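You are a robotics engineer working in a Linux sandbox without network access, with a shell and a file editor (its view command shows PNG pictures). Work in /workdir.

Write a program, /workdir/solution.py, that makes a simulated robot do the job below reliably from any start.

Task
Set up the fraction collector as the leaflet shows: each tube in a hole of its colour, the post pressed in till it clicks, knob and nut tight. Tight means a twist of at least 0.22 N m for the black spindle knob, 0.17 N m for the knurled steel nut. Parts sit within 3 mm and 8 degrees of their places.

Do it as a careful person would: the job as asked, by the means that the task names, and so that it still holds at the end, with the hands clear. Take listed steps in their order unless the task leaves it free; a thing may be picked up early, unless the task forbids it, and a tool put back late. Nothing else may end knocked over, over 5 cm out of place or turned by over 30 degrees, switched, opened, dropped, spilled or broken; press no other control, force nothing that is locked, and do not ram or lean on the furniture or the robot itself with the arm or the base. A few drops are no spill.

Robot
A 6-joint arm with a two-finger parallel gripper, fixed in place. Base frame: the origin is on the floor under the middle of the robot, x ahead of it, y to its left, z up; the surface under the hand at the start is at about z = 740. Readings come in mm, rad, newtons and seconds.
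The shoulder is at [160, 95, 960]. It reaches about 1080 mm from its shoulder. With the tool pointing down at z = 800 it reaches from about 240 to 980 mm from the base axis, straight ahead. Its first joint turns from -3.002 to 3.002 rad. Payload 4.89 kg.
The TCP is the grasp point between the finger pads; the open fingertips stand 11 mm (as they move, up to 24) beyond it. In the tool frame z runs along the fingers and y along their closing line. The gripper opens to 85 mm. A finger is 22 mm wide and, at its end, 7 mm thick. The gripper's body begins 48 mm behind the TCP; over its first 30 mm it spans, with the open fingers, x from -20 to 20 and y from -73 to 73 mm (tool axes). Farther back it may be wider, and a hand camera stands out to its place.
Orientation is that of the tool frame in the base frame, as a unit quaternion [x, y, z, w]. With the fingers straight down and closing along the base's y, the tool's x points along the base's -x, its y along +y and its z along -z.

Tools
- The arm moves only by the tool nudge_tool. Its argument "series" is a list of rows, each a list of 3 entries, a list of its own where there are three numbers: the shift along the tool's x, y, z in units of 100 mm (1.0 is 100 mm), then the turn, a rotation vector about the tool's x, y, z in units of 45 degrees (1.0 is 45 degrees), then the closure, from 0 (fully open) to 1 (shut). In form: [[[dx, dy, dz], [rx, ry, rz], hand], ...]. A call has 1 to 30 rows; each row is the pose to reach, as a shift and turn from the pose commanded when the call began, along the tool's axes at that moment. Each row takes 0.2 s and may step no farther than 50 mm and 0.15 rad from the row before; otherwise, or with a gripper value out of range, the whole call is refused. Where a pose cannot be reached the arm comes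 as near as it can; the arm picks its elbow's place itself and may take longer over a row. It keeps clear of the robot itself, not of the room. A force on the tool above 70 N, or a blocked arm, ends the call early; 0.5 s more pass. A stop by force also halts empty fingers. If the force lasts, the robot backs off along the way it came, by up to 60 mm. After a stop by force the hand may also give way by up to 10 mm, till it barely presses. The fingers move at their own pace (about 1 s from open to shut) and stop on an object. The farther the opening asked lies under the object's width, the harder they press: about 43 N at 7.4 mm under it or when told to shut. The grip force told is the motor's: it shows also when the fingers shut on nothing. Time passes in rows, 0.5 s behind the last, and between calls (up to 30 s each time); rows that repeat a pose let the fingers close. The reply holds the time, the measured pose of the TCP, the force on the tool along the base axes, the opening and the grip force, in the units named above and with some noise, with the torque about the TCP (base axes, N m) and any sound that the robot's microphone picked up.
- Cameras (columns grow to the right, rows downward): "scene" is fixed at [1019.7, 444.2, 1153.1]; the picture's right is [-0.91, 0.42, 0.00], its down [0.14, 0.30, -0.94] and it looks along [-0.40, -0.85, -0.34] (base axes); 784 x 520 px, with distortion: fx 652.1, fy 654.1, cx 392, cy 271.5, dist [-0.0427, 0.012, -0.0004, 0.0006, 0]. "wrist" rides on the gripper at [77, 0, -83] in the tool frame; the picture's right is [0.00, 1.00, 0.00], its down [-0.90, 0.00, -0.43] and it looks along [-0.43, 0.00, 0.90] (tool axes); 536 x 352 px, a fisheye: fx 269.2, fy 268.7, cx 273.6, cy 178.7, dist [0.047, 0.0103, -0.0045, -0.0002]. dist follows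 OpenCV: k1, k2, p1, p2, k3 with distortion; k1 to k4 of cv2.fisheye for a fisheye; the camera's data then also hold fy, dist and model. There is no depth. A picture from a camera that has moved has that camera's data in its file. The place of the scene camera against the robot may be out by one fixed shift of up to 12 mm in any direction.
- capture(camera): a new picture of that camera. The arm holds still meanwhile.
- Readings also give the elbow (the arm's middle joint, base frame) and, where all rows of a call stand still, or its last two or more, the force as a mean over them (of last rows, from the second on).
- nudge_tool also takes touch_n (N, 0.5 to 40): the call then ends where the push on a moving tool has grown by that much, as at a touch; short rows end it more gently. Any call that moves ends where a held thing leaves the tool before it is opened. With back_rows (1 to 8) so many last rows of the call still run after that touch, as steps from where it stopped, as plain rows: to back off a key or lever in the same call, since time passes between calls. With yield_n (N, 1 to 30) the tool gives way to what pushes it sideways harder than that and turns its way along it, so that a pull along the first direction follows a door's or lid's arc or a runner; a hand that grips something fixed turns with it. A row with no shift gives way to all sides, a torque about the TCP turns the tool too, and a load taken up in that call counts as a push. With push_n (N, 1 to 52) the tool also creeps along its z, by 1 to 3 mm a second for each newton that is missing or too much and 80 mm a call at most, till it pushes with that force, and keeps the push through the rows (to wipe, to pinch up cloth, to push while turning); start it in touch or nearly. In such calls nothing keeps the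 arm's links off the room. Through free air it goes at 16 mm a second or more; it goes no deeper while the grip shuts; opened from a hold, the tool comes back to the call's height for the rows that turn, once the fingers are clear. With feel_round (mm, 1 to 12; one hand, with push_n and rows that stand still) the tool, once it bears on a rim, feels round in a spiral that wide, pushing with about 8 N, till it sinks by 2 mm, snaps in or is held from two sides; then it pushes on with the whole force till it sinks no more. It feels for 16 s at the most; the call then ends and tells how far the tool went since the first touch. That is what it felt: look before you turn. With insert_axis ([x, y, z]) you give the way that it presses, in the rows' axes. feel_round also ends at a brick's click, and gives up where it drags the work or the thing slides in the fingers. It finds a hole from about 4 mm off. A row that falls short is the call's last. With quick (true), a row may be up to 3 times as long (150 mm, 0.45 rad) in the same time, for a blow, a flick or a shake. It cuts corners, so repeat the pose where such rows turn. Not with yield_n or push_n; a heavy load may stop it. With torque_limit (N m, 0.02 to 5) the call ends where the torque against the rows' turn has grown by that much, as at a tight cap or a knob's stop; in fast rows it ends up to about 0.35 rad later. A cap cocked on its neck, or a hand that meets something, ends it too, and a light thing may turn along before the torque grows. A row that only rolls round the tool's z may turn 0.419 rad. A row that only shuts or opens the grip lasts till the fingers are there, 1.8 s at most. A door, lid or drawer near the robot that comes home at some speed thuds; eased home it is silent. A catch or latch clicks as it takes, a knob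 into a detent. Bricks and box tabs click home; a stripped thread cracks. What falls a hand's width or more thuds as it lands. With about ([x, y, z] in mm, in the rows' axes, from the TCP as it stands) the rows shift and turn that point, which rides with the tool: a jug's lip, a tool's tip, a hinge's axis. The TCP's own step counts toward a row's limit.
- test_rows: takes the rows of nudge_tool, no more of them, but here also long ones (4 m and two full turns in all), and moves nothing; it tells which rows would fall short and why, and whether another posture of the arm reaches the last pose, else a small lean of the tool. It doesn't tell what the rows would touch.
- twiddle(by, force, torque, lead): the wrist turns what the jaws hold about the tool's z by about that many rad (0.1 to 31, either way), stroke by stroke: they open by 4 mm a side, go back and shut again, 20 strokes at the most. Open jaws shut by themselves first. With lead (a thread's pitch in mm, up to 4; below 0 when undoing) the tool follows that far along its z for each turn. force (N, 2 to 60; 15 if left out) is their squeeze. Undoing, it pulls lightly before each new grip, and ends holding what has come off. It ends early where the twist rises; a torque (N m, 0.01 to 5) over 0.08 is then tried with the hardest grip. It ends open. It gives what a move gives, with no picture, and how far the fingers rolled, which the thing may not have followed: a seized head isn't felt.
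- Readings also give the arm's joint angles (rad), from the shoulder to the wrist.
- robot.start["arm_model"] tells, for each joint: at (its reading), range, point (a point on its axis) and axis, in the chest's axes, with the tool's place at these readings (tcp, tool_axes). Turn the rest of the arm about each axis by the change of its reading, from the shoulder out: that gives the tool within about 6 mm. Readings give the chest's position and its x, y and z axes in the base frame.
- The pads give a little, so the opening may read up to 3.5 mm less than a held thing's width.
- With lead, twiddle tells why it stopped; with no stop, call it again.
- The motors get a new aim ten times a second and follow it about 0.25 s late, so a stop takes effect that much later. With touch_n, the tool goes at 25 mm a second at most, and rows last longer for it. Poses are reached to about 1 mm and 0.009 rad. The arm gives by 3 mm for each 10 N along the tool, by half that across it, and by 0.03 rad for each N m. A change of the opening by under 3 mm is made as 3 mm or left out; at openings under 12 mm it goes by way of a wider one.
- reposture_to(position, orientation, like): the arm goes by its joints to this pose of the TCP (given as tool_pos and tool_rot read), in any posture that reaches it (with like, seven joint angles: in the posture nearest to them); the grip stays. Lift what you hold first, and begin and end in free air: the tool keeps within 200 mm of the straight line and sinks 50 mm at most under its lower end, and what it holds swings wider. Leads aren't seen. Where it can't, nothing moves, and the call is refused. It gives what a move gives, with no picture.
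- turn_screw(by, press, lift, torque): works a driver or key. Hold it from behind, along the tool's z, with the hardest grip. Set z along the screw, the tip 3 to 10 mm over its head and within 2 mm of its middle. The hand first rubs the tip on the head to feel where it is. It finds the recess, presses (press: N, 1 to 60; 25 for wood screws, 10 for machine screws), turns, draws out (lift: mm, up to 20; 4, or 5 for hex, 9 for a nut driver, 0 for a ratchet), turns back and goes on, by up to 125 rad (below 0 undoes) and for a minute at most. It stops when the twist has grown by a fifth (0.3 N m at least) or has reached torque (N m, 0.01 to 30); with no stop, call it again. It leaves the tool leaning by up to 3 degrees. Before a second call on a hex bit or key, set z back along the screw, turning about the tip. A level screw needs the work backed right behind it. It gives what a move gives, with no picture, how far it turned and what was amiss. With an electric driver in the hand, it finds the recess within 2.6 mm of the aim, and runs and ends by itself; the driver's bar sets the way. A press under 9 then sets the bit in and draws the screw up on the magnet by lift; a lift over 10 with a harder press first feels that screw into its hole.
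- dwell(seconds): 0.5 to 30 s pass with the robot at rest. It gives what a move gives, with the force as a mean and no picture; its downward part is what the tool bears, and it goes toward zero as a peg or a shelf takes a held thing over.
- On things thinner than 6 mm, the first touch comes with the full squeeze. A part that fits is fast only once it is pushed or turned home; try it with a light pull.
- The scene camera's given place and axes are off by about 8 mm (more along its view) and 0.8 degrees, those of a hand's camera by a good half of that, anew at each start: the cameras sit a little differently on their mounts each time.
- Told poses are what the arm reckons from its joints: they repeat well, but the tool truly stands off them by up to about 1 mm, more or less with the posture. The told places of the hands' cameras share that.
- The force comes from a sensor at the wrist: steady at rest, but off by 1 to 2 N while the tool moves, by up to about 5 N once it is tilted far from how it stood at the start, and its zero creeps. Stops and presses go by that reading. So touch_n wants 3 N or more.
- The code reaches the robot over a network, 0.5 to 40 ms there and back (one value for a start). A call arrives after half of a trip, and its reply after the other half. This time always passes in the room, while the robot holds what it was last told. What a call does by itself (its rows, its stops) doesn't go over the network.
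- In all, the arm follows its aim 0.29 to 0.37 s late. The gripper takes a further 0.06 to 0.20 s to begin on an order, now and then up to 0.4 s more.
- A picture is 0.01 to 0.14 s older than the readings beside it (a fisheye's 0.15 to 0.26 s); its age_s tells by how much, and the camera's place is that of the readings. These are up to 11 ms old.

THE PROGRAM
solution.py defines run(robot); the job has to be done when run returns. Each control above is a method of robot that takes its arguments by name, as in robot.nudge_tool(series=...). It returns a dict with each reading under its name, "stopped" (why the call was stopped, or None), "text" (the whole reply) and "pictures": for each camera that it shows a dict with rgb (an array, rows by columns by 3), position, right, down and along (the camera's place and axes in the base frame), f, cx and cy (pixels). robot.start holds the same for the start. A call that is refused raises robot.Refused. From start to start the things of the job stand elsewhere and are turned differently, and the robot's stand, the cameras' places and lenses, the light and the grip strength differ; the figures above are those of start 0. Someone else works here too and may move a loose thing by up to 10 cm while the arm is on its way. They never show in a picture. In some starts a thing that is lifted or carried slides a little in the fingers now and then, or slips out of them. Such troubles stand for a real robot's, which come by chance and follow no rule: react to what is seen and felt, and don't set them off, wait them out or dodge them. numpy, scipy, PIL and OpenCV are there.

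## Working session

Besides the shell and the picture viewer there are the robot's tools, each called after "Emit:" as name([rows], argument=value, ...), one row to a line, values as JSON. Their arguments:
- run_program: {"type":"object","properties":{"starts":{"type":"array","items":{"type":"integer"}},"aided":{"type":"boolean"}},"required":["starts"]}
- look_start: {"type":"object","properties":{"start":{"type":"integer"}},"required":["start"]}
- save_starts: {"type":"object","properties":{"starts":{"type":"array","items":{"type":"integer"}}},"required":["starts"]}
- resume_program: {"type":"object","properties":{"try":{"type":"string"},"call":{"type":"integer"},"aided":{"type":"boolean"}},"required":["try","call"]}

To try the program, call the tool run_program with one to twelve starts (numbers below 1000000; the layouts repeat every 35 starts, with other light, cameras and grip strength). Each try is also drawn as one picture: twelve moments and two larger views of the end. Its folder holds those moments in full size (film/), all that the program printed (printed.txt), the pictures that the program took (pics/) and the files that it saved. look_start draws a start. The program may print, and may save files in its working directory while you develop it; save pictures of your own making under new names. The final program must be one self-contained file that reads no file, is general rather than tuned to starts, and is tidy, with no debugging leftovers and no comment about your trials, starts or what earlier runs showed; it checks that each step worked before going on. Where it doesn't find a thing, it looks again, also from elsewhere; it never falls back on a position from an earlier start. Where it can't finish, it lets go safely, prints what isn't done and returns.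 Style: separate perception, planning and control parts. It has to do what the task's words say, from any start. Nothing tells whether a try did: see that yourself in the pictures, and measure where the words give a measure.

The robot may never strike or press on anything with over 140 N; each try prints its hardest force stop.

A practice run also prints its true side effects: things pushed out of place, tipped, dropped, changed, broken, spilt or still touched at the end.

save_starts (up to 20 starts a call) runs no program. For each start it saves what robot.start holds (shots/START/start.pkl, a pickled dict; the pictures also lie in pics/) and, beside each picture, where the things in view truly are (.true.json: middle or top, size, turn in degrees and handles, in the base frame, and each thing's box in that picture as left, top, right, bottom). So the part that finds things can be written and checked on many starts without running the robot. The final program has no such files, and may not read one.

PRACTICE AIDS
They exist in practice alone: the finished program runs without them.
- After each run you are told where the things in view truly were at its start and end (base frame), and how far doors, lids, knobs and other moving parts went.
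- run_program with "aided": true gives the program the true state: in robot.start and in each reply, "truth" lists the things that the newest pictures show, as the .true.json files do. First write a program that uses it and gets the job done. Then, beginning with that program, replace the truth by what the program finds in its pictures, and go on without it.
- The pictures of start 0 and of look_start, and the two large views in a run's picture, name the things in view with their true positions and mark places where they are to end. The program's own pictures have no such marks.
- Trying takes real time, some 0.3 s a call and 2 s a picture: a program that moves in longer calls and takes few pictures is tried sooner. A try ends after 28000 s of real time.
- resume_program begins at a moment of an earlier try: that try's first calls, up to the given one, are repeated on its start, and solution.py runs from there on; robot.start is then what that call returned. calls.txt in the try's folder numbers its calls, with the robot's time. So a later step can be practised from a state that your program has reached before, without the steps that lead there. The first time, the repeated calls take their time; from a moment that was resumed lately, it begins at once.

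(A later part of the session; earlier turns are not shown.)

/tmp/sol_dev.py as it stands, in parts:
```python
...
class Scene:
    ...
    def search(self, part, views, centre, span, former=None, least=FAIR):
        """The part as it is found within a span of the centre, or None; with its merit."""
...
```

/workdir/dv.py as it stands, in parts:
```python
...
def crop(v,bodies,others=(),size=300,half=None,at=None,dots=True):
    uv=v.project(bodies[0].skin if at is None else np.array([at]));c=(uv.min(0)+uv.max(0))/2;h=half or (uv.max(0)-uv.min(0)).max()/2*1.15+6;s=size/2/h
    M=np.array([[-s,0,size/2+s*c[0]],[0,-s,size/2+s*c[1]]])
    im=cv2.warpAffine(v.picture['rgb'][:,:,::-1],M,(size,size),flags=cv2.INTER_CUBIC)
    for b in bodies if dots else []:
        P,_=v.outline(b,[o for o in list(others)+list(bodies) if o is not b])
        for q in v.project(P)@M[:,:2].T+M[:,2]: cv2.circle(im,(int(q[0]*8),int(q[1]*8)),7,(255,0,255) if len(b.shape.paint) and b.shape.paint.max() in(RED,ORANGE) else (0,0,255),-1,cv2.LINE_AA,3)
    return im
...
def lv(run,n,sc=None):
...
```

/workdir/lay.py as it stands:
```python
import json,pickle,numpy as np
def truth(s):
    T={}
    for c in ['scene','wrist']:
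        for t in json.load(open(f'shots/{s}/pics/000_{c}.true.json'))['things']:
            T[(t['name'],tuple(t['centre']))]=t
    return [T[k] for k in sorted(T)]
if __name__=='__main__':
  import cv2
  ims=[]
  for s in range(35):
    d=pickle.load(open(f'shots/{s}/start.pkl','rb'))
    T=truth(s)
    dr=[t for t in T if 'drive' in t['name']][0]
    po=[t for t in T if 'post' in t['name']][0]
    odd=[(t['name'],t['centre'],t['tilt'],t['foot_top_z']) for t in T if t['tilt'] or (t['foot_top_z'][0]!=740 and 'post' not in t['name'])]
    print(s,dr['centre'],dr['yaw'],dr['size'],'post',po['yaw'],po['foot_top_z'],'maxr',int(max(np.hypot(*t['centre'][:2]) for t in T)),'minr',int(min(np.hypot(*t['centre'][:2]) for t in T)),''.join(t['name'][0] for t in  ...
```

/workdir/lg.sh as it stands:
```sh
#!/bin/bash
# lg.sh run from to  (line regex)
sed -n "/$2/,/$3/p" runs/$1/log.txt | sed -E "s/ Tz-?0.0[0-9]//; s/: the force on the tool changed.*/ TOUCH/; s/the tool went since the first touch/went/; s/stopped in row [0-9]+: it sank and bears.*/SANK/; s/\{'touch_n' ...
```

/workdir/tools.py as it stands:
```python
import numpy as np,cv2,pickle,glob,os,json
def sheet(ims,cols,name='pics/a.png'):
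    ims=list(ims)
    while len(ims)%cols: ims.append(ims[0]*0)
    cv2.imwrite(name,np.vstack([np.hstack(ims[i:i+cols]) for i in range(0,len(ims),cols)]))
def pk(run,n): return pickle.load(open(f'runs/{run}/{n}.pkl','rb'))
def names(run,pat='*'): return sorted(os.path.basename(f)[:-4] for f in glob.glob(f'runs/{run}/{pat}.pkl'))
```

Emit:
run_program(starts=[61])

```text
start 61: the program ran to its end; ended at 1 s after 55 calls; force stops 0; side effects: none; picture: runs/022_start61/film.png
truly, at the start (base frame, mm): collector drive middle [415.0, 514.0, 802.0], turned -45.0 degrees; silver turntable middle [242.0, 623.0, 758.0], turned -44.0 degrees; black tube disc middle [566.0, 192.0, 750.0], turned 94.0 degrees; red collection tube middle [330.0, 813.0, 775.0], turned 61.0 degrees; red collection tube middle [580.0, 392.0, 775.0], turned -102.0 degrees; green collection tube middle [78.0, 516.0, 775.0], turned 70.0 degrees; green collection tube middle [757.0, 473.0, 775.0], turned 163.0 degrees; green collection tube middle [342.0, 670.0, 775.0], turned 50.0 degrees; yellow collection tube middle [718.0, 423.0, 775.0], turned -74.0 degrees; blue collection tube middle [152.0, 513.0, 775.0], turned -30.0 degrees; blue collection tube middle [773.0, 343.0, 751.0], turned -108.0 degrees; orange drip arm middle [413.0, 307.0, 746.0], turned -146.0 degrees; purple drop counter middle [69.0, 834.0, 752.0], turned -107.0 degrees; steel drip cup middle [129.0, 426.0, 765.0], turned 119.0 degrees; black spindle knob middle [-51.0, 611.0, 751.0], turned -11.0 degrees; square post middle [175.0, 852.0, 802.0], turned -30.0 degrees
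truly, at the end (base frame, mm): collector drive middle [415.0, 514.0, 802.0], turned -45.0 degrees; silver turntable middle [242.0, 623.0, 758.0], turned -44.0 degrees; black tube disc middle [566.0, 192.0, 750.0], turned 94.0 degrees; red collection tube middle [330.0, 813.0, 775.0], turned 61.0 degrees; red collection tube middle [580.0, 392.0, 775.0], turned -102.0 degrees; green collection tube middle [78.0, 516.0, 775.0], turned 70.0 degrees; green collection tube middle [757.0, 473.0, 775.0], turned 163.0 degrees; green collection tube middle [342.0, 670.0, 775.0], turned 50.0 degrees; yellow collection tube middle [718.0, 423.0, 775.0], turned -74.0 degrees; blue collection tube middle [152.0, 513.0, 775.0], turned -30.0 degrees; blue collection tube middle [773.0, 343.0, 751.0], turned -108.0 degrees; orange drip arm middle [413.0, 307.0, 746.0], turned -146.0 degrees; purple drop counter middle [69.0, 834.0, 752.0], turned -107.0 degrees; steel drip cup middle [129.0, 426.0, 765.0], turned 119.0 degrees; black spindle knob middle [-51.0, 611.0, 751.0], turned -11.0 degrees; square post middle [175.0, 852.0, 802.0], turned -30.0 degrees
```

```bash
cd /workdir && cut -c1-90 runs/022_start61/probe.txt
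```

```text
1.7 -1.6 None None h
1.7 -1.5 None None h
1.7 -1.4 None None h
1.7 -1.3 None None h
1.7 -1.2 None None h
1.7 -1.1 None None h
1.7 -1.0 None None h
1.7 -0.9 None None h
1.7 -0.8 None None h
1.7 -0.7 None None h
1.7 -0.6 None None h
1.7 -0.5 None None h
1.7 -0.4 None None h
1.7 -0.3 None None h
1.7 -0.2 None None h
1.7 -0.1 None None h
1.7 0.0 None None h
1.7 0.1 None None h
1.7 0.2 None None h
1.7 0.3 None None h
1.7 0.4 None None h
1.7 0.5 -0.64 27 (row 27: the arm would meet the robot's body; short by 18.0 mm and 0.0
1.7 0.6 -0.40 21 (row 21: the arm would meet the robot's body; short by 7.0 mm and 0.0 
1.7 0.7 -0.36 20 (row 20: the arm would meet the robot's body; short by 14.0 mm and 0.0
1.7 0.8 -0.32 19 (row 19: the arm would meet the robot's body; short by 10.0 mm and 0.0
1.7 0.9 -0.32 19 (row 19: the arm would meet the robot's body; short by 16.0 mm and 0.0
1.7 1.0 -0.32 19 (row 19: the arm would meet the robot's body; short by 18.0 mm and 0.0
1.7 1.1 -0.32 19 (row 19: the arm would meet the robot's body; short by 18.0 mm and 0.0
1.7 1.2 -0.32 19 (row 19: the arm would meet the robot's body; short by 14.0 mm and 0.0
1.7 1.3 -0.28 18 (row 18: the arm would meet the robot's body; short by 13.0 mm and 0.0
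1.7 1.4 -0.24 17 (row 17: the arm would meet the robot's body; short by 10.0 mm and 0.0
1.7 1.5 -0.20 16 (row 16: the arm would meet the robot's body; short by 4.0 mm and 0.0 
1.7 1.6 -0.20 16 (row 16: the arm would meet the robot's body; short by 18.0 mm and 0.0
1.7 1.7 -0.16 15 (row 15: the arm would meet the robot's body; short by 16.0 mm and 0.0
1.7 1.8 -0.12 14 (row 14: the arm would meet the robot's body; short by 16.0 mm and 0.0
1.7 1.9 -0.08 13 (row 13: the arm would meet the robot's body; short by 16.0 mm and 0.0
1.7 2.0 -0.04 12 (row 12: the arm would meet the robot's body; short by 16.0 mm and 0.0
1.7 2.1 -0.00 11 (row 11: the arm would meet the robot's body; short by 17.0 mm and 0.0
1.7 2.2 0.20 5 (row 5: the arm would meet the robot's body; short by 13.0 mm and 0.01
1.7 2.3 0.20 5 (row 5: the arm would meet the robot's body; short by 72.0 mm and 0.12
1.7 2.4 0.20 5 (row 5: the arm would meet the robot's body; short by 130.0 mm and 0.2
2.1 -1.6 -0.68 28 (row 28: the arm would meet the robot's body; short by 18.0 mm and 0.0
2.1 -1.3 -0.68 28 (row 28: the arm would meet the robot's body; short by 17.0 mm and 0.0
2.1 -1.0 -0.68 28 (row 28: the arm would meet the robot's body; short by 17.0 mm and 0.0
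2.1 -0.7 -0.68 28 (row 28: the arm would meet the robot's body; short by 17.0 mm and 0.0
2.1 -0.4 -0.68 28 (row 28: the arm would meet the robot's body; short by 17.0 mm and 0.0
2.1 -0.1 -0.68 28 (row 28: the arm would meet the robot's body; short by 17.0 mm and 0.0
2.1 0.2 -0.68 28 (row 28: the arm would meet the robot's body; short by 17.0 mm and 0.0
2.1 0.5 -0.60 26 (row 26: the arm would meet the robot's body; short by 7.0 mm and 0.0 
2.1 0.8 -0.32 19 (row 19: the arm would meet the robot's body; short by 7.0 mm and 0.0 
2.1 1.1 -0.32 19 (row 19: the arm would meet the robot's body; short by 16.0 mm and 0.0
2.1 1.4 -0.24 17 (row 17: the arm would meet the robot's body; short by 10.0 mm and 0.0
2.1 1.7 -0.16 15 (row 15: the arm would meet the robot's body; short by 17.0 mm and 0.0
2.1 2.0 -0.04 12 (row 12: the arm would meet the robot's body; short by 17.0 mm and 0.0
2.1 2.3 0.20 5 (row 5: the arm would meet the robot's body; short by 66.0 mm and 0.12
```

```bash
cd /workdir && ./lg.sh 020_start43 "STEP knob" "STEP yellow" | cut -c1-230 | head -150
```

```text
== STEP knob call 75
 grasp knob(411.3,-402.1,0.0 y0.0) 411.3,-402.1,30.2 h-49 t0.0 o48 None slack 9.9 0.3s
 .76 n21 363.6,-525.0,72.5 h-49 t-0.1 F[ 0.2 -0.2 0.1] w47.9/0
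 view 30 363.6,-525.0,72.5 h-49 t-0.1
 .78 n13 411.2,-401.7,60.7 h-49 t-0.1 F[ 0.4 -0.4 -0. ] w47.9/0
 view 31 411.2,-401.7,60.7 h-49 t-0.1
 confirm [30, 31] 0.71 knob(410.7,-402.5,0.6 y0.0) d [-0.5 -0.4 0.6]
 confirm [30, 31] 0.32 knob(411.7,-402.4,21.6 y-180.0 l180) d [ 0.5 -0.3 -0.4]
 grasp knob(410.7,-402.5,0.6 y0.0) 410.7,-402.5,30.8 h-49 t0.0 o48 None slack 9.9 0.3s
 .80 n3 410.9,-402.8,60.6 h-49 t-0.1 F[ 0.3 -0.2 0.2] w47.9/0
 .81 T5 n10 410.6,-402.2,31.0 h-49 t0.4 F[-0.1 0.2 0.5] w47.9/0
 .82 n3 410.6,-402.2,31.1 h-49 t0.4 F[-0.1 0.3 0.6] w34.9/39
 .83 T14 n6 411.0,-402.7,80.7 h-49 t0.3 F[ 0.2 0.1 -0.7] w34.9/39
 .84 n14 483.3,-666.6,154.8 h-49 t-0.1 F[ 0.3 -0. -0.1] w34.9/39
 held 0.61 d [-0.1 0.5 0. ] a0.0
 view 32 483.3,-666.6,154.8 h-49 t-0.1
 .86 n8 530.0,-543.8,165.7 h-49 t0.4 F[ 0.3 0.1 -0.1] w34.9/39
 held 0.60 d [0.1 0.9 0. ] a0.0
 view 33 530.0,-543.8,165.7 h-49 t0.4
 confirm [33, 32] 0.75 tube disc(531.0,-543.3,90.9 y-139.1) d [-0. 0.5 0.1]
 insert seat 530.3,-543.7,141.3 h-49 t0.4
 .88 n3 530.0,-543.9,158.3 h-49 t0.4 F[0.1 0.2 0.2] w34.9/39
 .89 T5 n11 530.0,-543.6,150.5 h-49 t0.4 F[0.1 0.2 0.8] w34.9/39 stopped in row 5 TOUCH
 .90 FEEL n5 529.8,-543.4,150.4 h-49 t1.1 F[-1.2 1.2 7.9] w34.9/39 went: [-0.2, 0.2, 0.0] SANK
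 .91 n3 529.9,-543.4,150.4 h-49 t1.1 F[ 0.8 -0.4 0.6] w34.9/39
 .92 T5 n9 529.9,-543.4,150.4 h-49 t1.1 F[0.4 0. 0.8] w34.9/39 stopped in row 3 TOUCH
 .93 FEEL n5 529.8,-543.3,150.4 h-49 t1.3 F[-0.6 0.7 7.8] w34.9/39 went: [-0.1, 0.1, 0.0] SANK
 .94 n3 529.8,-543.3,150.4 h-49 t1.3 F[ 0.8 -0.5 0.8] w34.9/39
 .95 T5 n9 529.8,-543.3,150.4 h-49 t1.3 F[ 0.6 -0.1 1.6] w34.9/39 stopped in row 3 TOUCH
 .96 FEEL n5 529.7,-543.2,150.4 h-49 t1.7 F[-0.4 0.7 8. ] w34.9/39 went: [-0.1, 0.1, 0.0] SANK
 .97 n3 529.7,-543.2,150.4 h-49 t1.7 F[ 0.8 -0.2 0.8] w34.9/39
 held 0.58 d [-0. 0.9 0. ] a0.0
 view 34 529.7,-543.2,150.4 h-49 t1.7
 inserted False err [-0.1 0.1 9.1] aside 5.4
 .99 n4 529.7,-543.4,166.5 h-49 t1.8 F[ 0.1 0.3 -0.3] w34.9/39
 .100 n8 481.6,-667.1,154.6 h-49 t0.2 F[ 0.5 -0.4 -0.4] w34.9/39
 held 0.56 d [-0.1 0.8 0. ] a0.0
 view 35 481.6,-667.1,154.6 h-49 t0.2
 .102 n8 530.8,-544.0,166.8 h-49 t-0.0 F[0.1 0. 0.2] w34.9/39
 held 0.58 d [-0.2 1. 0. ] a0.0
 view 36 530.8,-544.0,166.8 h-49 t-0.0
 confirm [36, 35] 0.76 tube disc(530.6,-543.3,91.0 y-139.0) d [-0.4 0.5 0.1]
 insert seat 529.6,-543.5,141.3 h-49 t0.4
 .104 n3 529.9,-543.7,158.1 h-49 t0.6 F[ 0.2 -0.2 0.1] w34.9/39
 .105 T5 n11 530.0,-543.5,150.5 h-49 t0.6 F[ 0.2 -0.1 1. ] w34.9/39 stopped in row 5 TOUCH
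 .106 FEEL n5 529.9,-543.4,150.5 h-49 t1.0 F[-0.7 0.7 8.1] w34.9/39 went: [-0.1, 0.1, 0.0] SANK
 .107 n3 529.9,-543.4,150.5 h-49 t1.0 F[ 0.8 -0.7 0.9] w34.9/39
 .108 T5 n9 529.9,-543.4,150.5 h-49 t1.0 F[ 0.3 -0.2 1.2] w34.9/39 stopped in row 3 TOUCH
 .109 FEEL n5 529.8,-543.2,150.5 h-49 t1.6 F[-0.1 0.2 8. ] w34.9/39 went: [-0.2, 0.2, 0.0] SANK
 .110 n3 529.8,-543.2,150.5 h-49 t1.6 F[-0.1 0.2 0.4] w34.9/39
 .111 T5 n9 529.8,-543.2,150.5 h-49 t1.6 F[0.1 0. 0.6] w34.9/39 stopped in row 3 TOUCH
 .112 FEEL n5 529.7,-543.1,150.4 h-50 t1.9 F[-0.8 0.6 7.7] w34.9/39 went: [-0.1, 0.1, 0.0] SANK
 .113 n3 529.7,-543.1,150.4 h-50 t1.9 F[ 0.9 -0.1 0.3] w34.9/38
 held 0.56 d [0.5 1.2 0. ] a0.0
 view 37 529.7,-543.1,150.4 h-50 t1.9
 inserted False err [0.2 0.7 9.1] aside 5.2
 .115 n4 529.6,-542.9,166.4 h-49 t2.0 F[ 0.2 0.1 -0.2] w34.9/39
 set_down 0.0
 .116 n14 334.8,-369.0,74.7 h-53 t0.3 F[ 0.5 -0.4 -0.3] w34.9/39
 held 0.67 d [-0.3 1.2 0. ] a0.0
 view 38 334.8,-369.0,74.7 h-53 t0.3
 .118 n4 335.2,-368.7,49.6 h-53 t0.3 F[ 0.4 -0. 0.5] w34.9/39
 .119 T3.5 n15 335.3,-368.5,31.4 h-53 t0.3 F[-0.2 0.1 1.3] w34.9/39 stopped in row 12 TOUCH
 .120 n3 335.3,-368.5,31.4 h-53 t0.3 F[-0.1 -0. 0.8] w46.8/0
 .121 n6 334.8,-368.2,91.3 h-53 t0.3 F[ 0.2 0.4 -0.2] w46.8/0
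!! TROUBLE the knob did not go in
 grasp knob(336.5,-368.2,0.9 y-4.5) 336.6,-368.2,31.1 h-53 t0.0 o48 None slack 9.9 0.3s
 .122 n12 279.6,-488.0,74.7 h-53 t0.5 F[ 0.4 -0.4 0.3] w46.8/0
 view 39 279.6,-488.0,74.7 h-53 t0.5
 .124 n13 336.4,-368.0,60.3 h-53 t-0.3 F[ 0.5 -0.3 0.1] w46.8/0
 view 40 336.4,-368.0,60.3 h-53 t-0.3
 confirm [39, 40] 0.71 knob(335.8,-368.6,0.4 y-4.5) d [-0.7 -0.4 -0.5]
 confirm [39, 40] 0.30 knob(335.5,-368.5,22.7 y-175.5 l180) d [-1.1 -0.3 -0.2]
 grasp knob(335.8,-368.6,0.4 y-4.5) 335.9,-368.6,30.6 h-53 t0.0 o48 None slack 9.9 0.3s
 .126 n3 335.7,-368.8,60.5 h-53 t0.1 F[0.4 0.2 0.5] w46.8/0
 .127 T5 n10 335.7,-368.9,31.1 h-53 t0.1 F[0.3 0. 0.5] w46.8/0
 .128 n3 335.7,-368.9,31.2 h-53 t0.1 F[0.2 0.1 0.6] w34.9/39
 .129 T14 n6 335.7,-368.5,80.7 h-53 t0.1 F[ 0.4 0.1 -0.4] w34.9/39
 .130 n16 483.0,-667.5,155.4 h-49 t-0.2 F[ 0.4 -0.1 0.2] w34.9/39
 held 0.64 d [-0.3 0.6 0. ] a0.0
 view 41 483.0,-667.5,155.4 h-49 t-0.2
 .132 n8 529.8,-543.1,166.3 h-49 t0.5 F[ 0.4 -0.1 0.1] w34.9/39
 held 0.62 d [-0.3 0.8 0. ] a0.0
 view 42 529.8,-543.1,166.3 h-49 t0.5
 confirm [42, 41] 0.75 tube disc(530.7,-543.4,91.1 y-139.0) d [-0.4 0.4 0.2]
 insert seat 529.9,-543.7,141.6 h-49 t0.3
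 .134 n3 530.4,-543.9,158.5 h-49 t0.3 F[ 0.3 -0.2 0.2] w34.9/39
 .135 T5 n11 530.3,-544.0,150.3 h-49 t0.3 F[-0.1 0.9 0.8] w34.9/39 stopped in row 5 TOUCH
 .136 n3 530.3,-544.0,150.3 h-49 t0.3 F[0.1 0.6 0.3] w34.9/39
 held 0.55 d [0.3 0.8 0. ] a0.0
 view 43 530.3,-544.0,150.3 h-49 t0.3
 inserted True err [0. 0.2 8.7] aside 4.9
 .138 TW n0 530.8,-544.4,147.2 h151 t-0.1 F[ 0.3 -0.1 0.3] w51.8/0 fingers rolled: 18.5 strokes: 7
 .139 n3 530.8,-544.5,146.1 h151 t-0.1 F[0.4 0.1 0.3] w51.8/0
 .140 TW n0 530.8,-544.5,143.7 h152 t0.4 F[ 0.6 0.1 -0.1] w51.8/0 fingers rolled: 15.708 strokes: 6
 .141 n3 530.8,-544.5,143.6 h152 t0.4 F[ 0.5 0.2 -0.1] w51.8/0
 .142 TW n0 530.7,-544.3,142.9 h-77 t-1.1 F[0.7 0.1 0. ] w51.8/0 fingers rolled: 3.508 strokes: 4 stopped: the twist at the wrist rose to the torque asked for
 .143 n3 530.7,-544.3,142.9 h-77 t-1.1 F[0.7 0.1 0.4] Tz0.10 w34.9/40
 .144 n3 530.7,-544.3,142.8 h-77 t-1.1 F[0.2 0. 0.6] Tz0.35 w34.9/40
 .145 n3 530.7,-544.3,142.7 h-78 t-1.1 F[0.4 0.1 0.5] w34.9/40
 .146 n3 530.7,-544.3,142.6 h-78 t-1.2 F[0.2 0. 0.4] Tz0.12 w34.9/40
 .147 n3 530.7,-544.3,142.5 h-79 t-1.1 F[0.4 0. 0.3] Tz0.36 w34.9/40
 .148 n3 530.7,-544.3,142.4 h-79 t-1.2 F[0.4 0. 0.3] Tz0.20 w34.9/40
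 .149 n3 530.7,-544.4,142.2 h-79 t-1.2 F[ 0.3 -0.2 0.4] Tz0.35 w34.9/40
 .150 n3 530.7,-544.4,142.2 h-80 t-1.2 F[ 0.8 -0.5 -0.1] Tz0.19 w34.9/40
 .151 n3 530.7,-544.4,142.3 h-80 t-1.3 F[ 0.5 -0.4 -0.1] Tz0.11 w34.9/40
 .152 n3 530.7,-544.4,142.3 h-81 t-1.3 F[ 0.2 -0.3 -0.1] Tz0.18 w34.9/40
 .153 n3 530.8,-544.4,142.3 h-81 t-1.3 F[0.1 0.1 0.4] Tz0.31 w34.9/40
 .154 n3 530.8,-544.4,142.3 h-81 t-1.2 F[ 0.4 -0. 0.7] Tz0.11 w34.9/40
 .155 n3 530.7,-544.5,142.3 h-82 t-1.3 F[ 0.4 -0.4 -0.1] Tz0.18 w34.9/39
 .156 n3 530.8,-544.5,142.3 h-82 t-1.3 F[0.2 0.1 0.4] Tz0.20 w35.3/40
 .157 n3 530.8,-544.5,142.2 h-83 t-1.3 F[0.3 0. 0.8] Tz0.36 w35.3/40
 .158 n3 530.8,-544.5,142.3 h-83 t-1.3 F[ 0.4 -0.3 -0.1] Tz0.49 w35.3/40
 .159 n3 531.0,-544.8,142.9 h-84 t-1.3 F[ 0.5 -0.1 -0.4] w42.1/0
 .160 n4 530.8,-544.4,173.1 h-84 t-1.3 F[ 0.3 0.1 -0.1] w42.1/0
 view 44 530.8,-544.4,173.1 h-84 t-1.3
 confirm [44] 0.72 knob(531.3,-543.7,110.9 y-135.1) d [ 0.6 -0.4 0.1]
== STEP yellow tube call 161
```

```bash
cd /workdir && cat src/4_scene.py
```

```text
# ======================================================================================
# Perception: the scene
# ======================================================================================

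class Grid:
    """Square cells on the table round a centre."""

    def __init__(self, centre, span, step):
        self.span, self.step = step * round(span / step), step
        ticks = np.arange(-self.span, self.span + step / 2, step)
        self.cells = np.stack(np.meshgrid(centre[0] + ticks, centre[1] + ticks, [0.0]), -1)[:, :, 0]

    def share(self, views, colours, z):
        """For each cell the share of the views that see one of the colours there, at this
        height, and the number of views that see it at all."""
        votes, seen = 0, 0
        for view in views:
            found = view.colours_at(self.cells + z * UP)
            votes, seen = votes + np.isin(found, colours), seen + (found != UNSEEN)
        return (votes / np.maximum(seen, 1)).astype(np.float32), seen

    def detail(self, views, z):
        """For each cell how much detail all the views that see it have there, at this height."""
        total, seen = 0, 0
        for view in views:
            shown = view.colours_at(self.cells + z * UP) != UNSEEN
            total += shown * np.log(view.sample(view.detail, view.project(self.cells + z * UP)) + 0.05)
            seen += shown
        return np.exp(total / np.maximum(seen, 1)).astype(np.float32) * (seen > 0)

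    def disc(self, radius):
        size = 2 * int(radius / self.step + 0.5) + 1
        return cv2.getStructuringElement(cv2.MORPH_ELLIPSE, (size, size))

    def total(self, field, radius):
        return cv2.filter2D(field, -1, self.disc(radius).astype(np.float32))

    def patches(self, field, radius):
        """How much more of the field lies within the radius of each cell than round it."""
        outer = radius * 1.3 + 14
        inside, around = self.total(field, radius), self.total(field, outer)
        area = self.disc(radius).sum()
        return inside / area - 0.7 * (around - inside) / (self.disc(outer).sum() - area)

    def covered(self, bodies, z, margin):
        cells = self.cells + z * UP
        covered = np.zeros(cells.shape[:2], bool)
        for body in bodies:
            near = np.linalg.norm(cells - body.middle, axis=2) < body.radius + margin
            if near.any():
                covered[near] |= body.distance(cells[near]) < margin
        return covered


def resting(part, lean, table):
    """The part's pose when it rests on the table at this lean, with its spot over the origin."""
    pose = frame(turn=(0, lean, 0))
    x, y, _ = carry(pose, part.spot)
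    return shifted(pose, (-x, -y, table - carry(pose, part.shape.skin)[:, 2].min()))


def is_level(pose):
    return abs(pose[2, 2]) > np.cos(rad(12))


class TableMap:
    """Where the table is bare, and what stands on it besides the known bodies."""

    CLUTTER, FURNITURE, WALL = 28.0, 270.0, 700.0

    def __init__(self, centre, views, table):
        self.grid, self.table = Grid(centre, 760, 4), table
        share, seen = self.grid.share(views, [BARE], table)
        self.seen, self.bare = seen > 0, (share > 0.3) | (share * seen > 1.5)
        self.explained = np.zeros_like(self.bare)
        labels, _ = ndimage.label(ndimage.binary_opening(self.bare, iterations=3))
        top = labels == np.bincount(labels[labels > 0]).argmax()
        self.top = self.grid.cells[top]
        self.border = ConvexHull(self.top[:, :2]).equations

    def holds(self, points, margin=0.0):
        return np.all(points[..., :2] @ self.border[:, :2].T + self.border[:, 2] < -margin, axis=-1)

    def note(self, view):
        self.bare |= ndimage.binary_opening(view.colours_at(self.grid.cells + self.table * UP) == BARE)

    def explain(self, body):
        self.explained |= self.grid.covered([body], self.table + 10, 7)

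    def obstacles(self, leaflet):
        """Points on the racks and other low clutter, on big things, and on the wall at the
        table's right end."""
        cells = self.grid.cells
        unknown = ndimage.binary_opening(self.seen & ~self.bare & ~self.explained)
        points = [cells[unknown & self.holds(cells)] + (self.table + z) * UP for z in (10, self.CLUTTER)]
        yaw = rad(cv2.minAreaRect(self.top[:, :2].astype(np.float32))[2])
        square_on = standing(0, 0, self.table, yaw_of(leaflet.pose) + wrap(4 * (yaw - yaw_of(leaflet.pose))) / 4)
        top = carry(inverse(square_on), self.top)
        big = cv2.morphologyEx(unknown.astype(np.uint8), cv2.MORPH_OPEN, self.grid.disc(55)) > 0
        big &= carry(inverse(square_on), cells)[..., 1] > top[:, 1].min() + 60
        big &= ~ndimage.binary_erosion(big)
        points += [cells[big][::3] + (self.table + z) * UP for z in np.arange(60, self.FURNITURE + 1, 30)]
        y, z = np.meshgrid(np.arange(-300, top[:, 1].max(), 25), np.arange(0, self.WALL, 25))
        wall = np.c_[np.full(y.size, top[:, 0].max()), y.ravel(), z.ravel()]
        return np.vstack(points + [carry(square_on, wall)])

    def free_places(self, bodies, room):
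        """Places on the table with so much room round them."""
        free = self.bare & self.holds(self.grid.cells)
        for z in (10, 60):
            free &= ~self.grid.covered(bodies, self.table + z, 2)
        return self.grid.cells[ndimage.distance_transform_edt(free) * self.grid.step > room]


class Scene:
    """What stands where. A body is replaced whenever it is seen anew."""

    SOME, FAIR, GOOD = 0.25, 0.33, 0.45

    def __init__(self):
        self.camera = Camera()
        self.table = NOMINAL_TABLE
        self.map = None
        self.bodies = []
        self.mounted = []
        self.refuted = []

    def the(self, part):
        return next((body for body in self.bodies if body.part is part), None)

    def replace(self, old, new):
        """Exchanges one body for another. Either may be None."""
        self.bodies = [body for body in self.bodies if body is not old] + ([new] if new else [])
        if old in self.mounted:
            self.mounted = [body for body in self.mounted if body is not old] + ([new] if new else [])
        if new and self.map:
            self.map.explain(new)
        return new

    def move_drive(self, drive):
        """Puts the drive at a new place, with all that is mounted on it."""
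        move = drive.pose @ inverse(self.the(DRIVE).pose)
        for body in list(self.mounted):
            self.replace(body, body.at(move @ body.pose))
        self.replace(self.the(DRIVE), drive)

    def around(self, body, former=None):
        """The other bodies near one. The spindle and the socket are not hidden by their drive."""
        whole = self.the(DRIVE) if body.part in (SPINDLE, POST_SOCKET) else former
        return [other for other in nearby(body, self.bodies) if other is not whole]

    def loose(self):
        return [body for body in self.bodies if body.part.grip and body not in self.mounted]

    def settle(self, body, views, others, sag=2.0):
        """Fits a body that rests on something."""
        lean = 1e-4 if is_level(body.pose) else 0.15
        turn = 1e-4 if is_level(body.pose) and not body.part.period else 0.15
        return refine(body, views, others, (6, 6, sag, lean, lean, turn))

    def seeds(self, part, views, grid, z, others, count=8):
        """Places where patches of the part's colours are seen at this height. The post mirrors
        the table, and is sought by the detail of its top."""
        share, seen = grid.share(views, part.colours, z)
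        share[grid.covered(others, z, 4) | (seen == 0)] = 0
        strength = grid.detail(views, z) if part is POST else grid.patches(share, part.patch)
        strength *= np.minimum(seen / min(3, len(views)), 1)
        strength[grid.covered(others, z, 5) | ~grid.disc(grid.span).astype(bool)] = 0
        if self.map:
            strength[~self.map.holds(grid.cells, 15)] = 0
        peaks = strength == cv2.dilate(strength, grid.disc(min(part.patch, 40) + 6))
        peaks &= strength > max(0.03, 0.25 * strength.max())
        return grid.cells[peaks][np.argsort(-strength[peaks])[:count]]

    def match(self, part, rest, place, views, others):
        """The best fit, with its merit, of the part in this rest near a place."""
        period = part.period if is_level(rest) else 360
        yaws = rad(np.arange(0, max(period, 1), 10 if part is DRIVE else 15))
        poses = [standing(*place[:2], 0, yaw) @ rest for yaw in yaws]
        body = Body(part.shape, poses[0], part)
        others = nearby(body, others)
        enough, views = min(3, len(views)), showing(body, views, others)[:6]
        if not views:
            return 0.0, None
        span, step = (48, 4) if part is DRIVE else (28, 4) if part.patch > 60 else (10, 2)
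        fits = [self.settle(body.at(pose), views, others)
                for pose in scan(body, poses, views[:4], others, span, step)[:3]]
        return best_of((merit(fit, views, others)[0] * np.sqrt(min(1, len(views) / enough)) * self.trust(fit), fit)
                       for fit in fits if abs(fit.spot[2] - body.spot[2]) < 12 - 6 * bool(self.map)
                       and all(other.distance([fit.spot])[0] > 0 for other in others))

    def trust(self, body):
        """Less than 1 where a close look has not shown this part."""
        return 0.7 ** sum(other.part is body.part and np.linalg.norm(other.middle - body.middle) < 25
                          for other in self.refuted)

    def search(self, part, views, centre, span, former=None, least=FAIR):
        """The part as it is found within a span of the centre, or None; with its merit."""
        others = [body for body in self.bodies if body is not former]
        grid = Grid(centre, span, 4 if part.patch < 60 else 8)
        found = []
        for rests, weight in [(part.rests, 1.0)] + [([rest], 0.75) for rest in part.rare_rests]:
            for rest in (resting(part, rad(lean), self.table + height) for lean, height in rests):
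                for seed in self.seeds(part, views, grid, carry(rest, part.spot)[2], others):
                    fit, body = self.match(part, rest, seed, views, others)
                    found.append((fit * weight, body))
            if best_of(found)[0] > self.GOOD * weight:
                break
        return best_of(item for item in found if item[0] > least)

    def confirm(self, body, views, former=None, span=6, sag=2.0):
        """The body fitted near its place in close views, and its merit in the last of them."""
        others, poses = self.around(body, former), [body.pose]
        if body.part.period or not is_level(body.pose):
            turn = min(rad(7), 2.5 / body.radius)
            poses += [turned(body.pose, way * turn * UP, body.spot) for way in (-1, 1, -2, 2, -3, 3)
                      if abs(way * turn) < rad(8)]
        fit = self.settle(body.at(scan(body, poses, views, others, span, 1.2)[0]), views, others, sag)
        return min(merit(fit, shown, others)[0] for shown in (views, views[-1:])), fit

    def held(self, load, view):
        """The load fitted between the fingers, and its merit. A slide along the line of sight
        hardly shows, so it takes more to believe in one."""
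        axes, grip = view.tool[:3, :3], carry(load.pose, load.part.grip)
        roll = 0.03 if load.part in (DISC, ARM) else 0.002
        steady = refine(load, [view], [], (1.5, 1.5, 0.15, 0.002, 0.003, roll), axes, (4, 3, 2, 1.5, 1.5), grip)
        sight = unit(grip - view.eye)
        sideways = np.array([np.cross(axes[:, 1], sight), 0.15 * axes[:, 1]])
        fits = [(merit(steady, [view], [])[0], steady)]
        for pitch in rad((0, -6, 6, -13, 13, -20, 20)):
            poses = [shifted(turned(load.pose, pitch * axes[:, 1], grip), depth * sight) for depth in (-5, 0, 5)]
            spread = (1, 0.5, 1, 0.002, 0.03 if pitch else 0.005, roll)
            for pose in scan(load, poses, [view], [], 10, 1.0, sideways)[:1 if pitch else 2]:
                fit = refine(load.at(pose), [view], [], spread, axes, about=grip)
                depth = abs((carry(fit.pose, load.part.grip) - grip) @ sight)
                doubt = 0.07 + 0.012 * depth + 0.2 * angle_between(fit.pose, load.pose)
                fits.append((merit(fit, [view], [])[0] - doubt, fit))
        return best_of(fits)

    def first_sight(self, views, centre):
        """Learns the camera's mount roughly from the disc or the drive. Tells whether one was seen."""
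        for part in (DISC, DRIVE):
            options = []
            for forward in (0, -10, 10):
                self.camera.mount = np.array([0, 0, forward, 0, 0, 0], float)
                best, body = self.search(part, views, centre, 600)
                options.append((best, (body, self.camera.mount)))
                if best > self.GOOD:
                    break
            body, self.camera.mount = best_of(options)[1]
            if body:
                calibrate(self.camera, body, self.table, showing(body, views, []), [], (5, 4, 3, 2, 1.5))
                return True
        return False

    def find_leaflet(self, views, bearing):
        """The leaflet stands somewhere beyond the drive and faces the robot's side."""
        drive = self.the(DRIVE)
        guesses = [standing(*(drive.middle + 170 * level(yaw))[:2], self.table, yaw - np.pi / 2)
                   for yaw in bearing + rad(np.arange(-48, 49, 6))]
        body = Body(LEAFLET.shape, guesses[0], LEAFLET)
        fits = [refine(body.at(pose), views, [drive], (20, 20, 1e-2, 1e-4, 1e-4, 0.1), reaches=(8, 6, 4, 3, 2))
                for pose in scan(body, guesses, views, [drive], 130, 8)[:4]]
        return best_of((merit(fit, views, [drive])[0], fit) for fit in fits)
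```

```bash
cd /workdir && export OMP_NUM_THREADS=1 && for r in runs/019_* runs/020_*; do python - "$r" <<'EOF'
import sys,re
t=open(sys.argv[1]+'/log.txt').read();out=[]
for name in ('knob','nut'):
    m=re.search(r'== STEP %s.*?(?=== STEP|\Z)'%name,t,re.S)
    if m:
        s=m[0];seat=None;o=[]
        for l in s.split('\n'):
            if 'insert seat' in l: seat=float(l.split()[2].split(',')[2])
            if seat and ('touch_n\': 5' in l or 'feel_round' in l):
                z=float(re.search(r' n\d+ [-\d.]+,[-\d.]+,([-\d.]+)',l)[1]);o.append(('F' if 'feel' in l else 'T')+'%.1f'%(z-seat))
            if seat and 'strokes' in l and 'stopped' in l:
                z=float(re.search(r' n\d+ [-\d.]+,[-\d.]+,([-\d.]+)',l)[1]);o.append('end%.1f'%(z-seat))
            if 'inserted' in l or 'TROUBLE' in l: pass
        out.append(name+' '+' '.join(o[:7])+' roll %.0f'%sum(map(float,re.findall(r'fingers rolled: ([\d.]+)',s))))
print(sys.argv[1][5:],' | '.join(out))
EOF
done; grep -h feel_round runs/020_start43/log.txt | sed -n 3p | cut -c1-600;  grep -h feel_round runs/0{19,20}_*/log.txt | sed 's/.*went: \[[^]]*\]//' | sed 's/[0-9.]\+/N/g' | sort | uniq -c | sort -rn | head -8 | cut -c1-300
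```

```text
019_start10 knob T8.5 end2.6 roll 38 | nut T6.0 end1.1 roll 38
019_start11 knob T7.5 end0.9 roll 38 | nut T7.3 end3.4 end3.4 end3.3 roll 52
019_start12 knob T8.8 end3.8 roll 41 | nut T5.5 end1.4 end1.3 end0.8 roll 44
019_start13 knob T7.2 end0.8 roll 38 | nut T4.4 end1.4 end1.2 roll 40
019_start14 knob T7.5 end-0.5 roll 38 | nut T4.6 end1.1 roll 38
019_start16 knob T7.7 end1.5 roll 38 | nut T5.3 end0.4 roll 38
019_start31 knob T7.8 end-0.9 roll 38 | nut T6.0 end0.4 roll 38
019_start5 knob T7.0 end0.8 roll 38 | nut T5.9 end0.6 roll 38
019_start6 knob T6.8 end2.8 end1.9 roll 41
019_start8 knob T8.7 end2.2 end1.7 roll 38
020_start41 knob T8.6 end1.8 roll 38 | nut T7.0 end2.6 roll 38
020_start43 knob T9.2 F9.1 T9.1 F9.1 T9.1 F9.1 T9.2 roll 38 | nut T6.8 end-0.5 roll 38
020_start50 knob T8.1 end1.6 roll 38 | nut T6.9 end-0.5 end-0.6 roll 38
020_start52 knob T8.3 end1.5 roll 38 | nut T6.8 end4.3 roll 41
020_start54 knob T8.1 end0.9 roll 38 | nut T6.3 end0.9 roll 38
020_start55 knob T8.3 end2.3 roll 38 | nut T6.2 end1.0 roll 38
020_start56 knob T8.7 end2.1 roll 38 | nut T6.8 end1.9 end2.3 roll 42
020_start57 knob T8.0 end0.7 roll 38 | nut T6.3 end2.7 roll 41
020_start58 knob T8.2 end1.8 roll 38 | nut T7.0 end0.8 roll 38
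020_start61 
  .90 t209 {'push_n': 9, 'feel_round': 3} n5 529.8,-543.4,150.4 h-49 t1.1 F[-1.2  1.2  7.9] Tz-0.01 w34.9/39 the tool went since the first touch: [-0.2, 0.2, 0.0] stopped in row 5: it sank and bears again, or is held from two sides; the commanded pose is now the measured one
      4   N tN {'push_n': N, 'feel_round': N} nN N,N,N hN tN F[-N -N  N] TzN wN/N the tool went since the first touch: [-N, -N, -N] stopped in row N: it sank and bears again, or is held from two sides; the commanded pose is now the measured one
      3   N tN {'push_n': N, 'feel_round': N} nN N,-N,N h-N tN F[-N  N  N] TzN wN/N the tool went since the first touch: [-N, N, N] stopped in row N: it sank and bears again, or is held from two sides; the commanded pose is now the measured one
      2   N tN {'push_n': N, 'feel_round': N} nN N,N,N hN tN F[-N -N  N] TzN wN/N the tool went since the first touch: [-N, N, N] stopped in row N: it sank and bears again, or is held from two sides; the commanded pose is now the measured one
      2   N tN {'push_n': N, 'feel_round': N} nN N,N,N h-N t-N F[ N -N  N] TzN wN/N the tool went since the first touch: [N, -N, -N] stopped in row N: it sank and bears again, or is held from two sides; the commanded pose is now the measured one
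      2   N tN {'push_n': N, 'feel_round': N} nN N,-N,N h-N tN F[N N N] TzN wN/N the tool went since the first touch: [-N, N, N] stopped in row N: it sank and bears again, or is held from two sides; the commanded pose is now the measured one
      2   N tN {'push_n': N, 'feel_round': N} nN N,-N,N h-N tN F[-N -N  N] TzN wN/N the tool went since the first touch: [-N, -N, -N] stopped in row N: it sank and bears again, or is held from two sides; the commanded pose is now the measured one
      2   N tN {'push_n': N, 'feel_round': N} nN N,-N,N h-N tN F[-N  N  N] Tz-N wN/N the tool went since the first touch: [-N, N, N] stopped in row N: it sank and bears again, or is held from two sides; the commanded pose is now the measured one
      2   N tN {'push_n': N, 'feel_round': N} nN N,-N,N h-N tN F[-N  N  N ] TzN wN/N the tool went since the first touch: [-N, N, N] stopped in row N: it sank and bears again, or is held from two sides; the commanded pose is now the measured one
```

```bash
cd /workdir && export OMP_NUM_THREADS=1 && cat sv.py; ./lg.sh 020_start56 "STEP nut" "STEP drop" | grep -E "held|view|grasp|TROUBLE" | cut -c1-150; python - <<'EOF'
from dv import *
ims=[]
for n in (98,99,103,106,107):
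    v,sc=lv('020_start56',n)
    if v.held: 
        ims+= [crop(v,[v.held],size=250,dots=False),crop(v,[v.held],size=250)]
sheet(ims,5)
EOF
```

```text
# sv.py run n n n : held crops with and without overlay
from dv import *
ims=[]
for n in map(int,sys.argv[2:]):
    v,sc=lv(sys.argv[1],n)
    if v.held: ims+=[crop(v,[v.held],size=250,dots=False),crop(v,[v.held],size=250)]
    else:
        at=carry(v.tool,(0,0,50));ims+=[crop(v,sc.bodies,size=250,half=90,at=at,dots=False),crop(v,sc.bodies,size=250,half=90,at=at)]
sheet(ims,4)
 grasp nut(548.7,116.7,-0.4 y0.0) 548.7,116.7,30.7 h13 t0.0 o37 None slack 9.5 0.3s
 view 97 581.0,246.1,71.3 h14 t-0.2
 view 98 548.8,116.9,60.0 h14 t-0.1
 grasp nut(549.3,117.2,-0.5 y0.0) 549.3,117.2,30.6 h13 t0.0 o37 None slack 9.5 0.3s
 held 0.64 d [ 1.1 -0.1 0.2] a4.7
 view 99 879.3,-49.9,188.2 h39 t-15.9
 held 0.84 d [-0.9 -0.6 -0. ] a0.0
 view 100 699.8,-112.3,75.1 h-10 t4.6
!! TROUBLE the nut sat badly in the fingers
 grasp nut(700.8,-113.3,-0.2 y-24.0) 700.7,-113.3,30.9 h-10 t0.0 o37 None slack 9.5 0.6s
 view 101 744.4,-233.8,70.8 h-10 t0.0
 view 102 700.6,-112.9,60.9 h-10 t-0.0
 grasp nut(700.3,-113.3,-0.3 y-24.0) 700.2,-113.4,30.8 h-10 t0.0 o37 None slack 9.5 0.3s
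 held 0.66 d [1.2 0.3 0.2] a4.7
 view 103 879.5,-48.3,187.9 h39 t-15.6
 held 0.81 d [-0.5 -0.4 -0. ] a0.0
 view 104 698.7,-112.9,75.2 h-10 t4.1
!! TROUBLE the nut sat badly in the fingers
 grasp nut(701.2,-113.1,-0.2 y-24.0) 701.2,-113.2,30.9 h-10 t0.0 o37 None slack 9.5 0.5s
 view 105 744.3,-234.3,71.5 h-10 t0.0
 view 106 701.5,-112.7,60.5 h-10 t0.0
 grasp nut(701.0,-113.1,-0.3 y-24.0) 700.9,-113.2,30.8 h-10 t0.0 o37 None slack 9.5 0.5s
 held 0.64 d [0.4 0. 0. ] a0.0
 view 107 879.1,-47.5,187.6 h39 t-15.9
 held 0.60 d [-0.2 -0.8 0. ] a0.0
 view 108 750.5,-10.9,209.3 h-1 t-0.2
 held 0.67 d [ 0.1 -0.8 -0. ] a0.0
 view 109 750.3,-10.0,193.6 h-1 t-0.2
 view 110 750.9,-9.8,219.3 h-10 t-0.8
```

```bash
cd /workdir && grep -l "left the tool\|slipped" runs/*/log.txt; for f in $(grep -l "left the tool\|slipped" runs/*/log.txt); do echo "## $f"; grep -B3 -A1 "left the tool" $f | cut -c1-170; done | head -60; echo; grep -h " held " runs/0{17,18,19,20}_*/log.txt | wc -l
```

```text
runs/020_start50/log.txt
## runs/020_start50/log.txt
  .57 t142  n3 756.7,175.1,61.1 h14 t0.1 F[0.3 0.5 0.4] Tz0.00 w44.3/0
  .58 t144 {'touch_n': 5} n10 756.6,175.0,31.8 h14 t0.1 F[0.2 0.6 0.3] Tz0.00 w44.3/0
  .59 t146  n3 756.6,175.0,32.0 h14 t0.1 F[0.1 0.7 0.8] Tz0.05 w31.7/40
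  .60 t148 {'touch_n': 14} n6 756.7,175.2,58.8 h14 t0.1 F[ 0.2  0.1 -0.2] Tz-0.02 w19.4/0 stopped in row 3: the held thing left the tool; the commanded pose is now the me
!! TROUBLE the tube disc slipped out of the fingers
--
  .86 t197  n3 539.8,270.7,61.4 h30 t0.0 F[ 0.3 -0.   0. ] Tz0.00 w47.9/0
  .87 t200 {'touch_n': 5} n10 539.4,270.8,30.9 h30 t0.0 F[0.2 0.1 0.4] Tz0.00 w47.9/0
  .88 t202  n3 539.4,270.8,31.0 h30 t0.0 F[0.2 0.1 0.7] Tz0.00 w36.0/40
  .89 t203 {'touch_n': 14} n6 538.7,270.8,60.2 h30 t0.1 F[0.2 0.1 0. ] Tz-0.02 w26.6/0 stopped in row 3: the held thing left the tool; the commanded pose is now the measu
!! TROUBLE the knob slipped out of the fingers

1431
```

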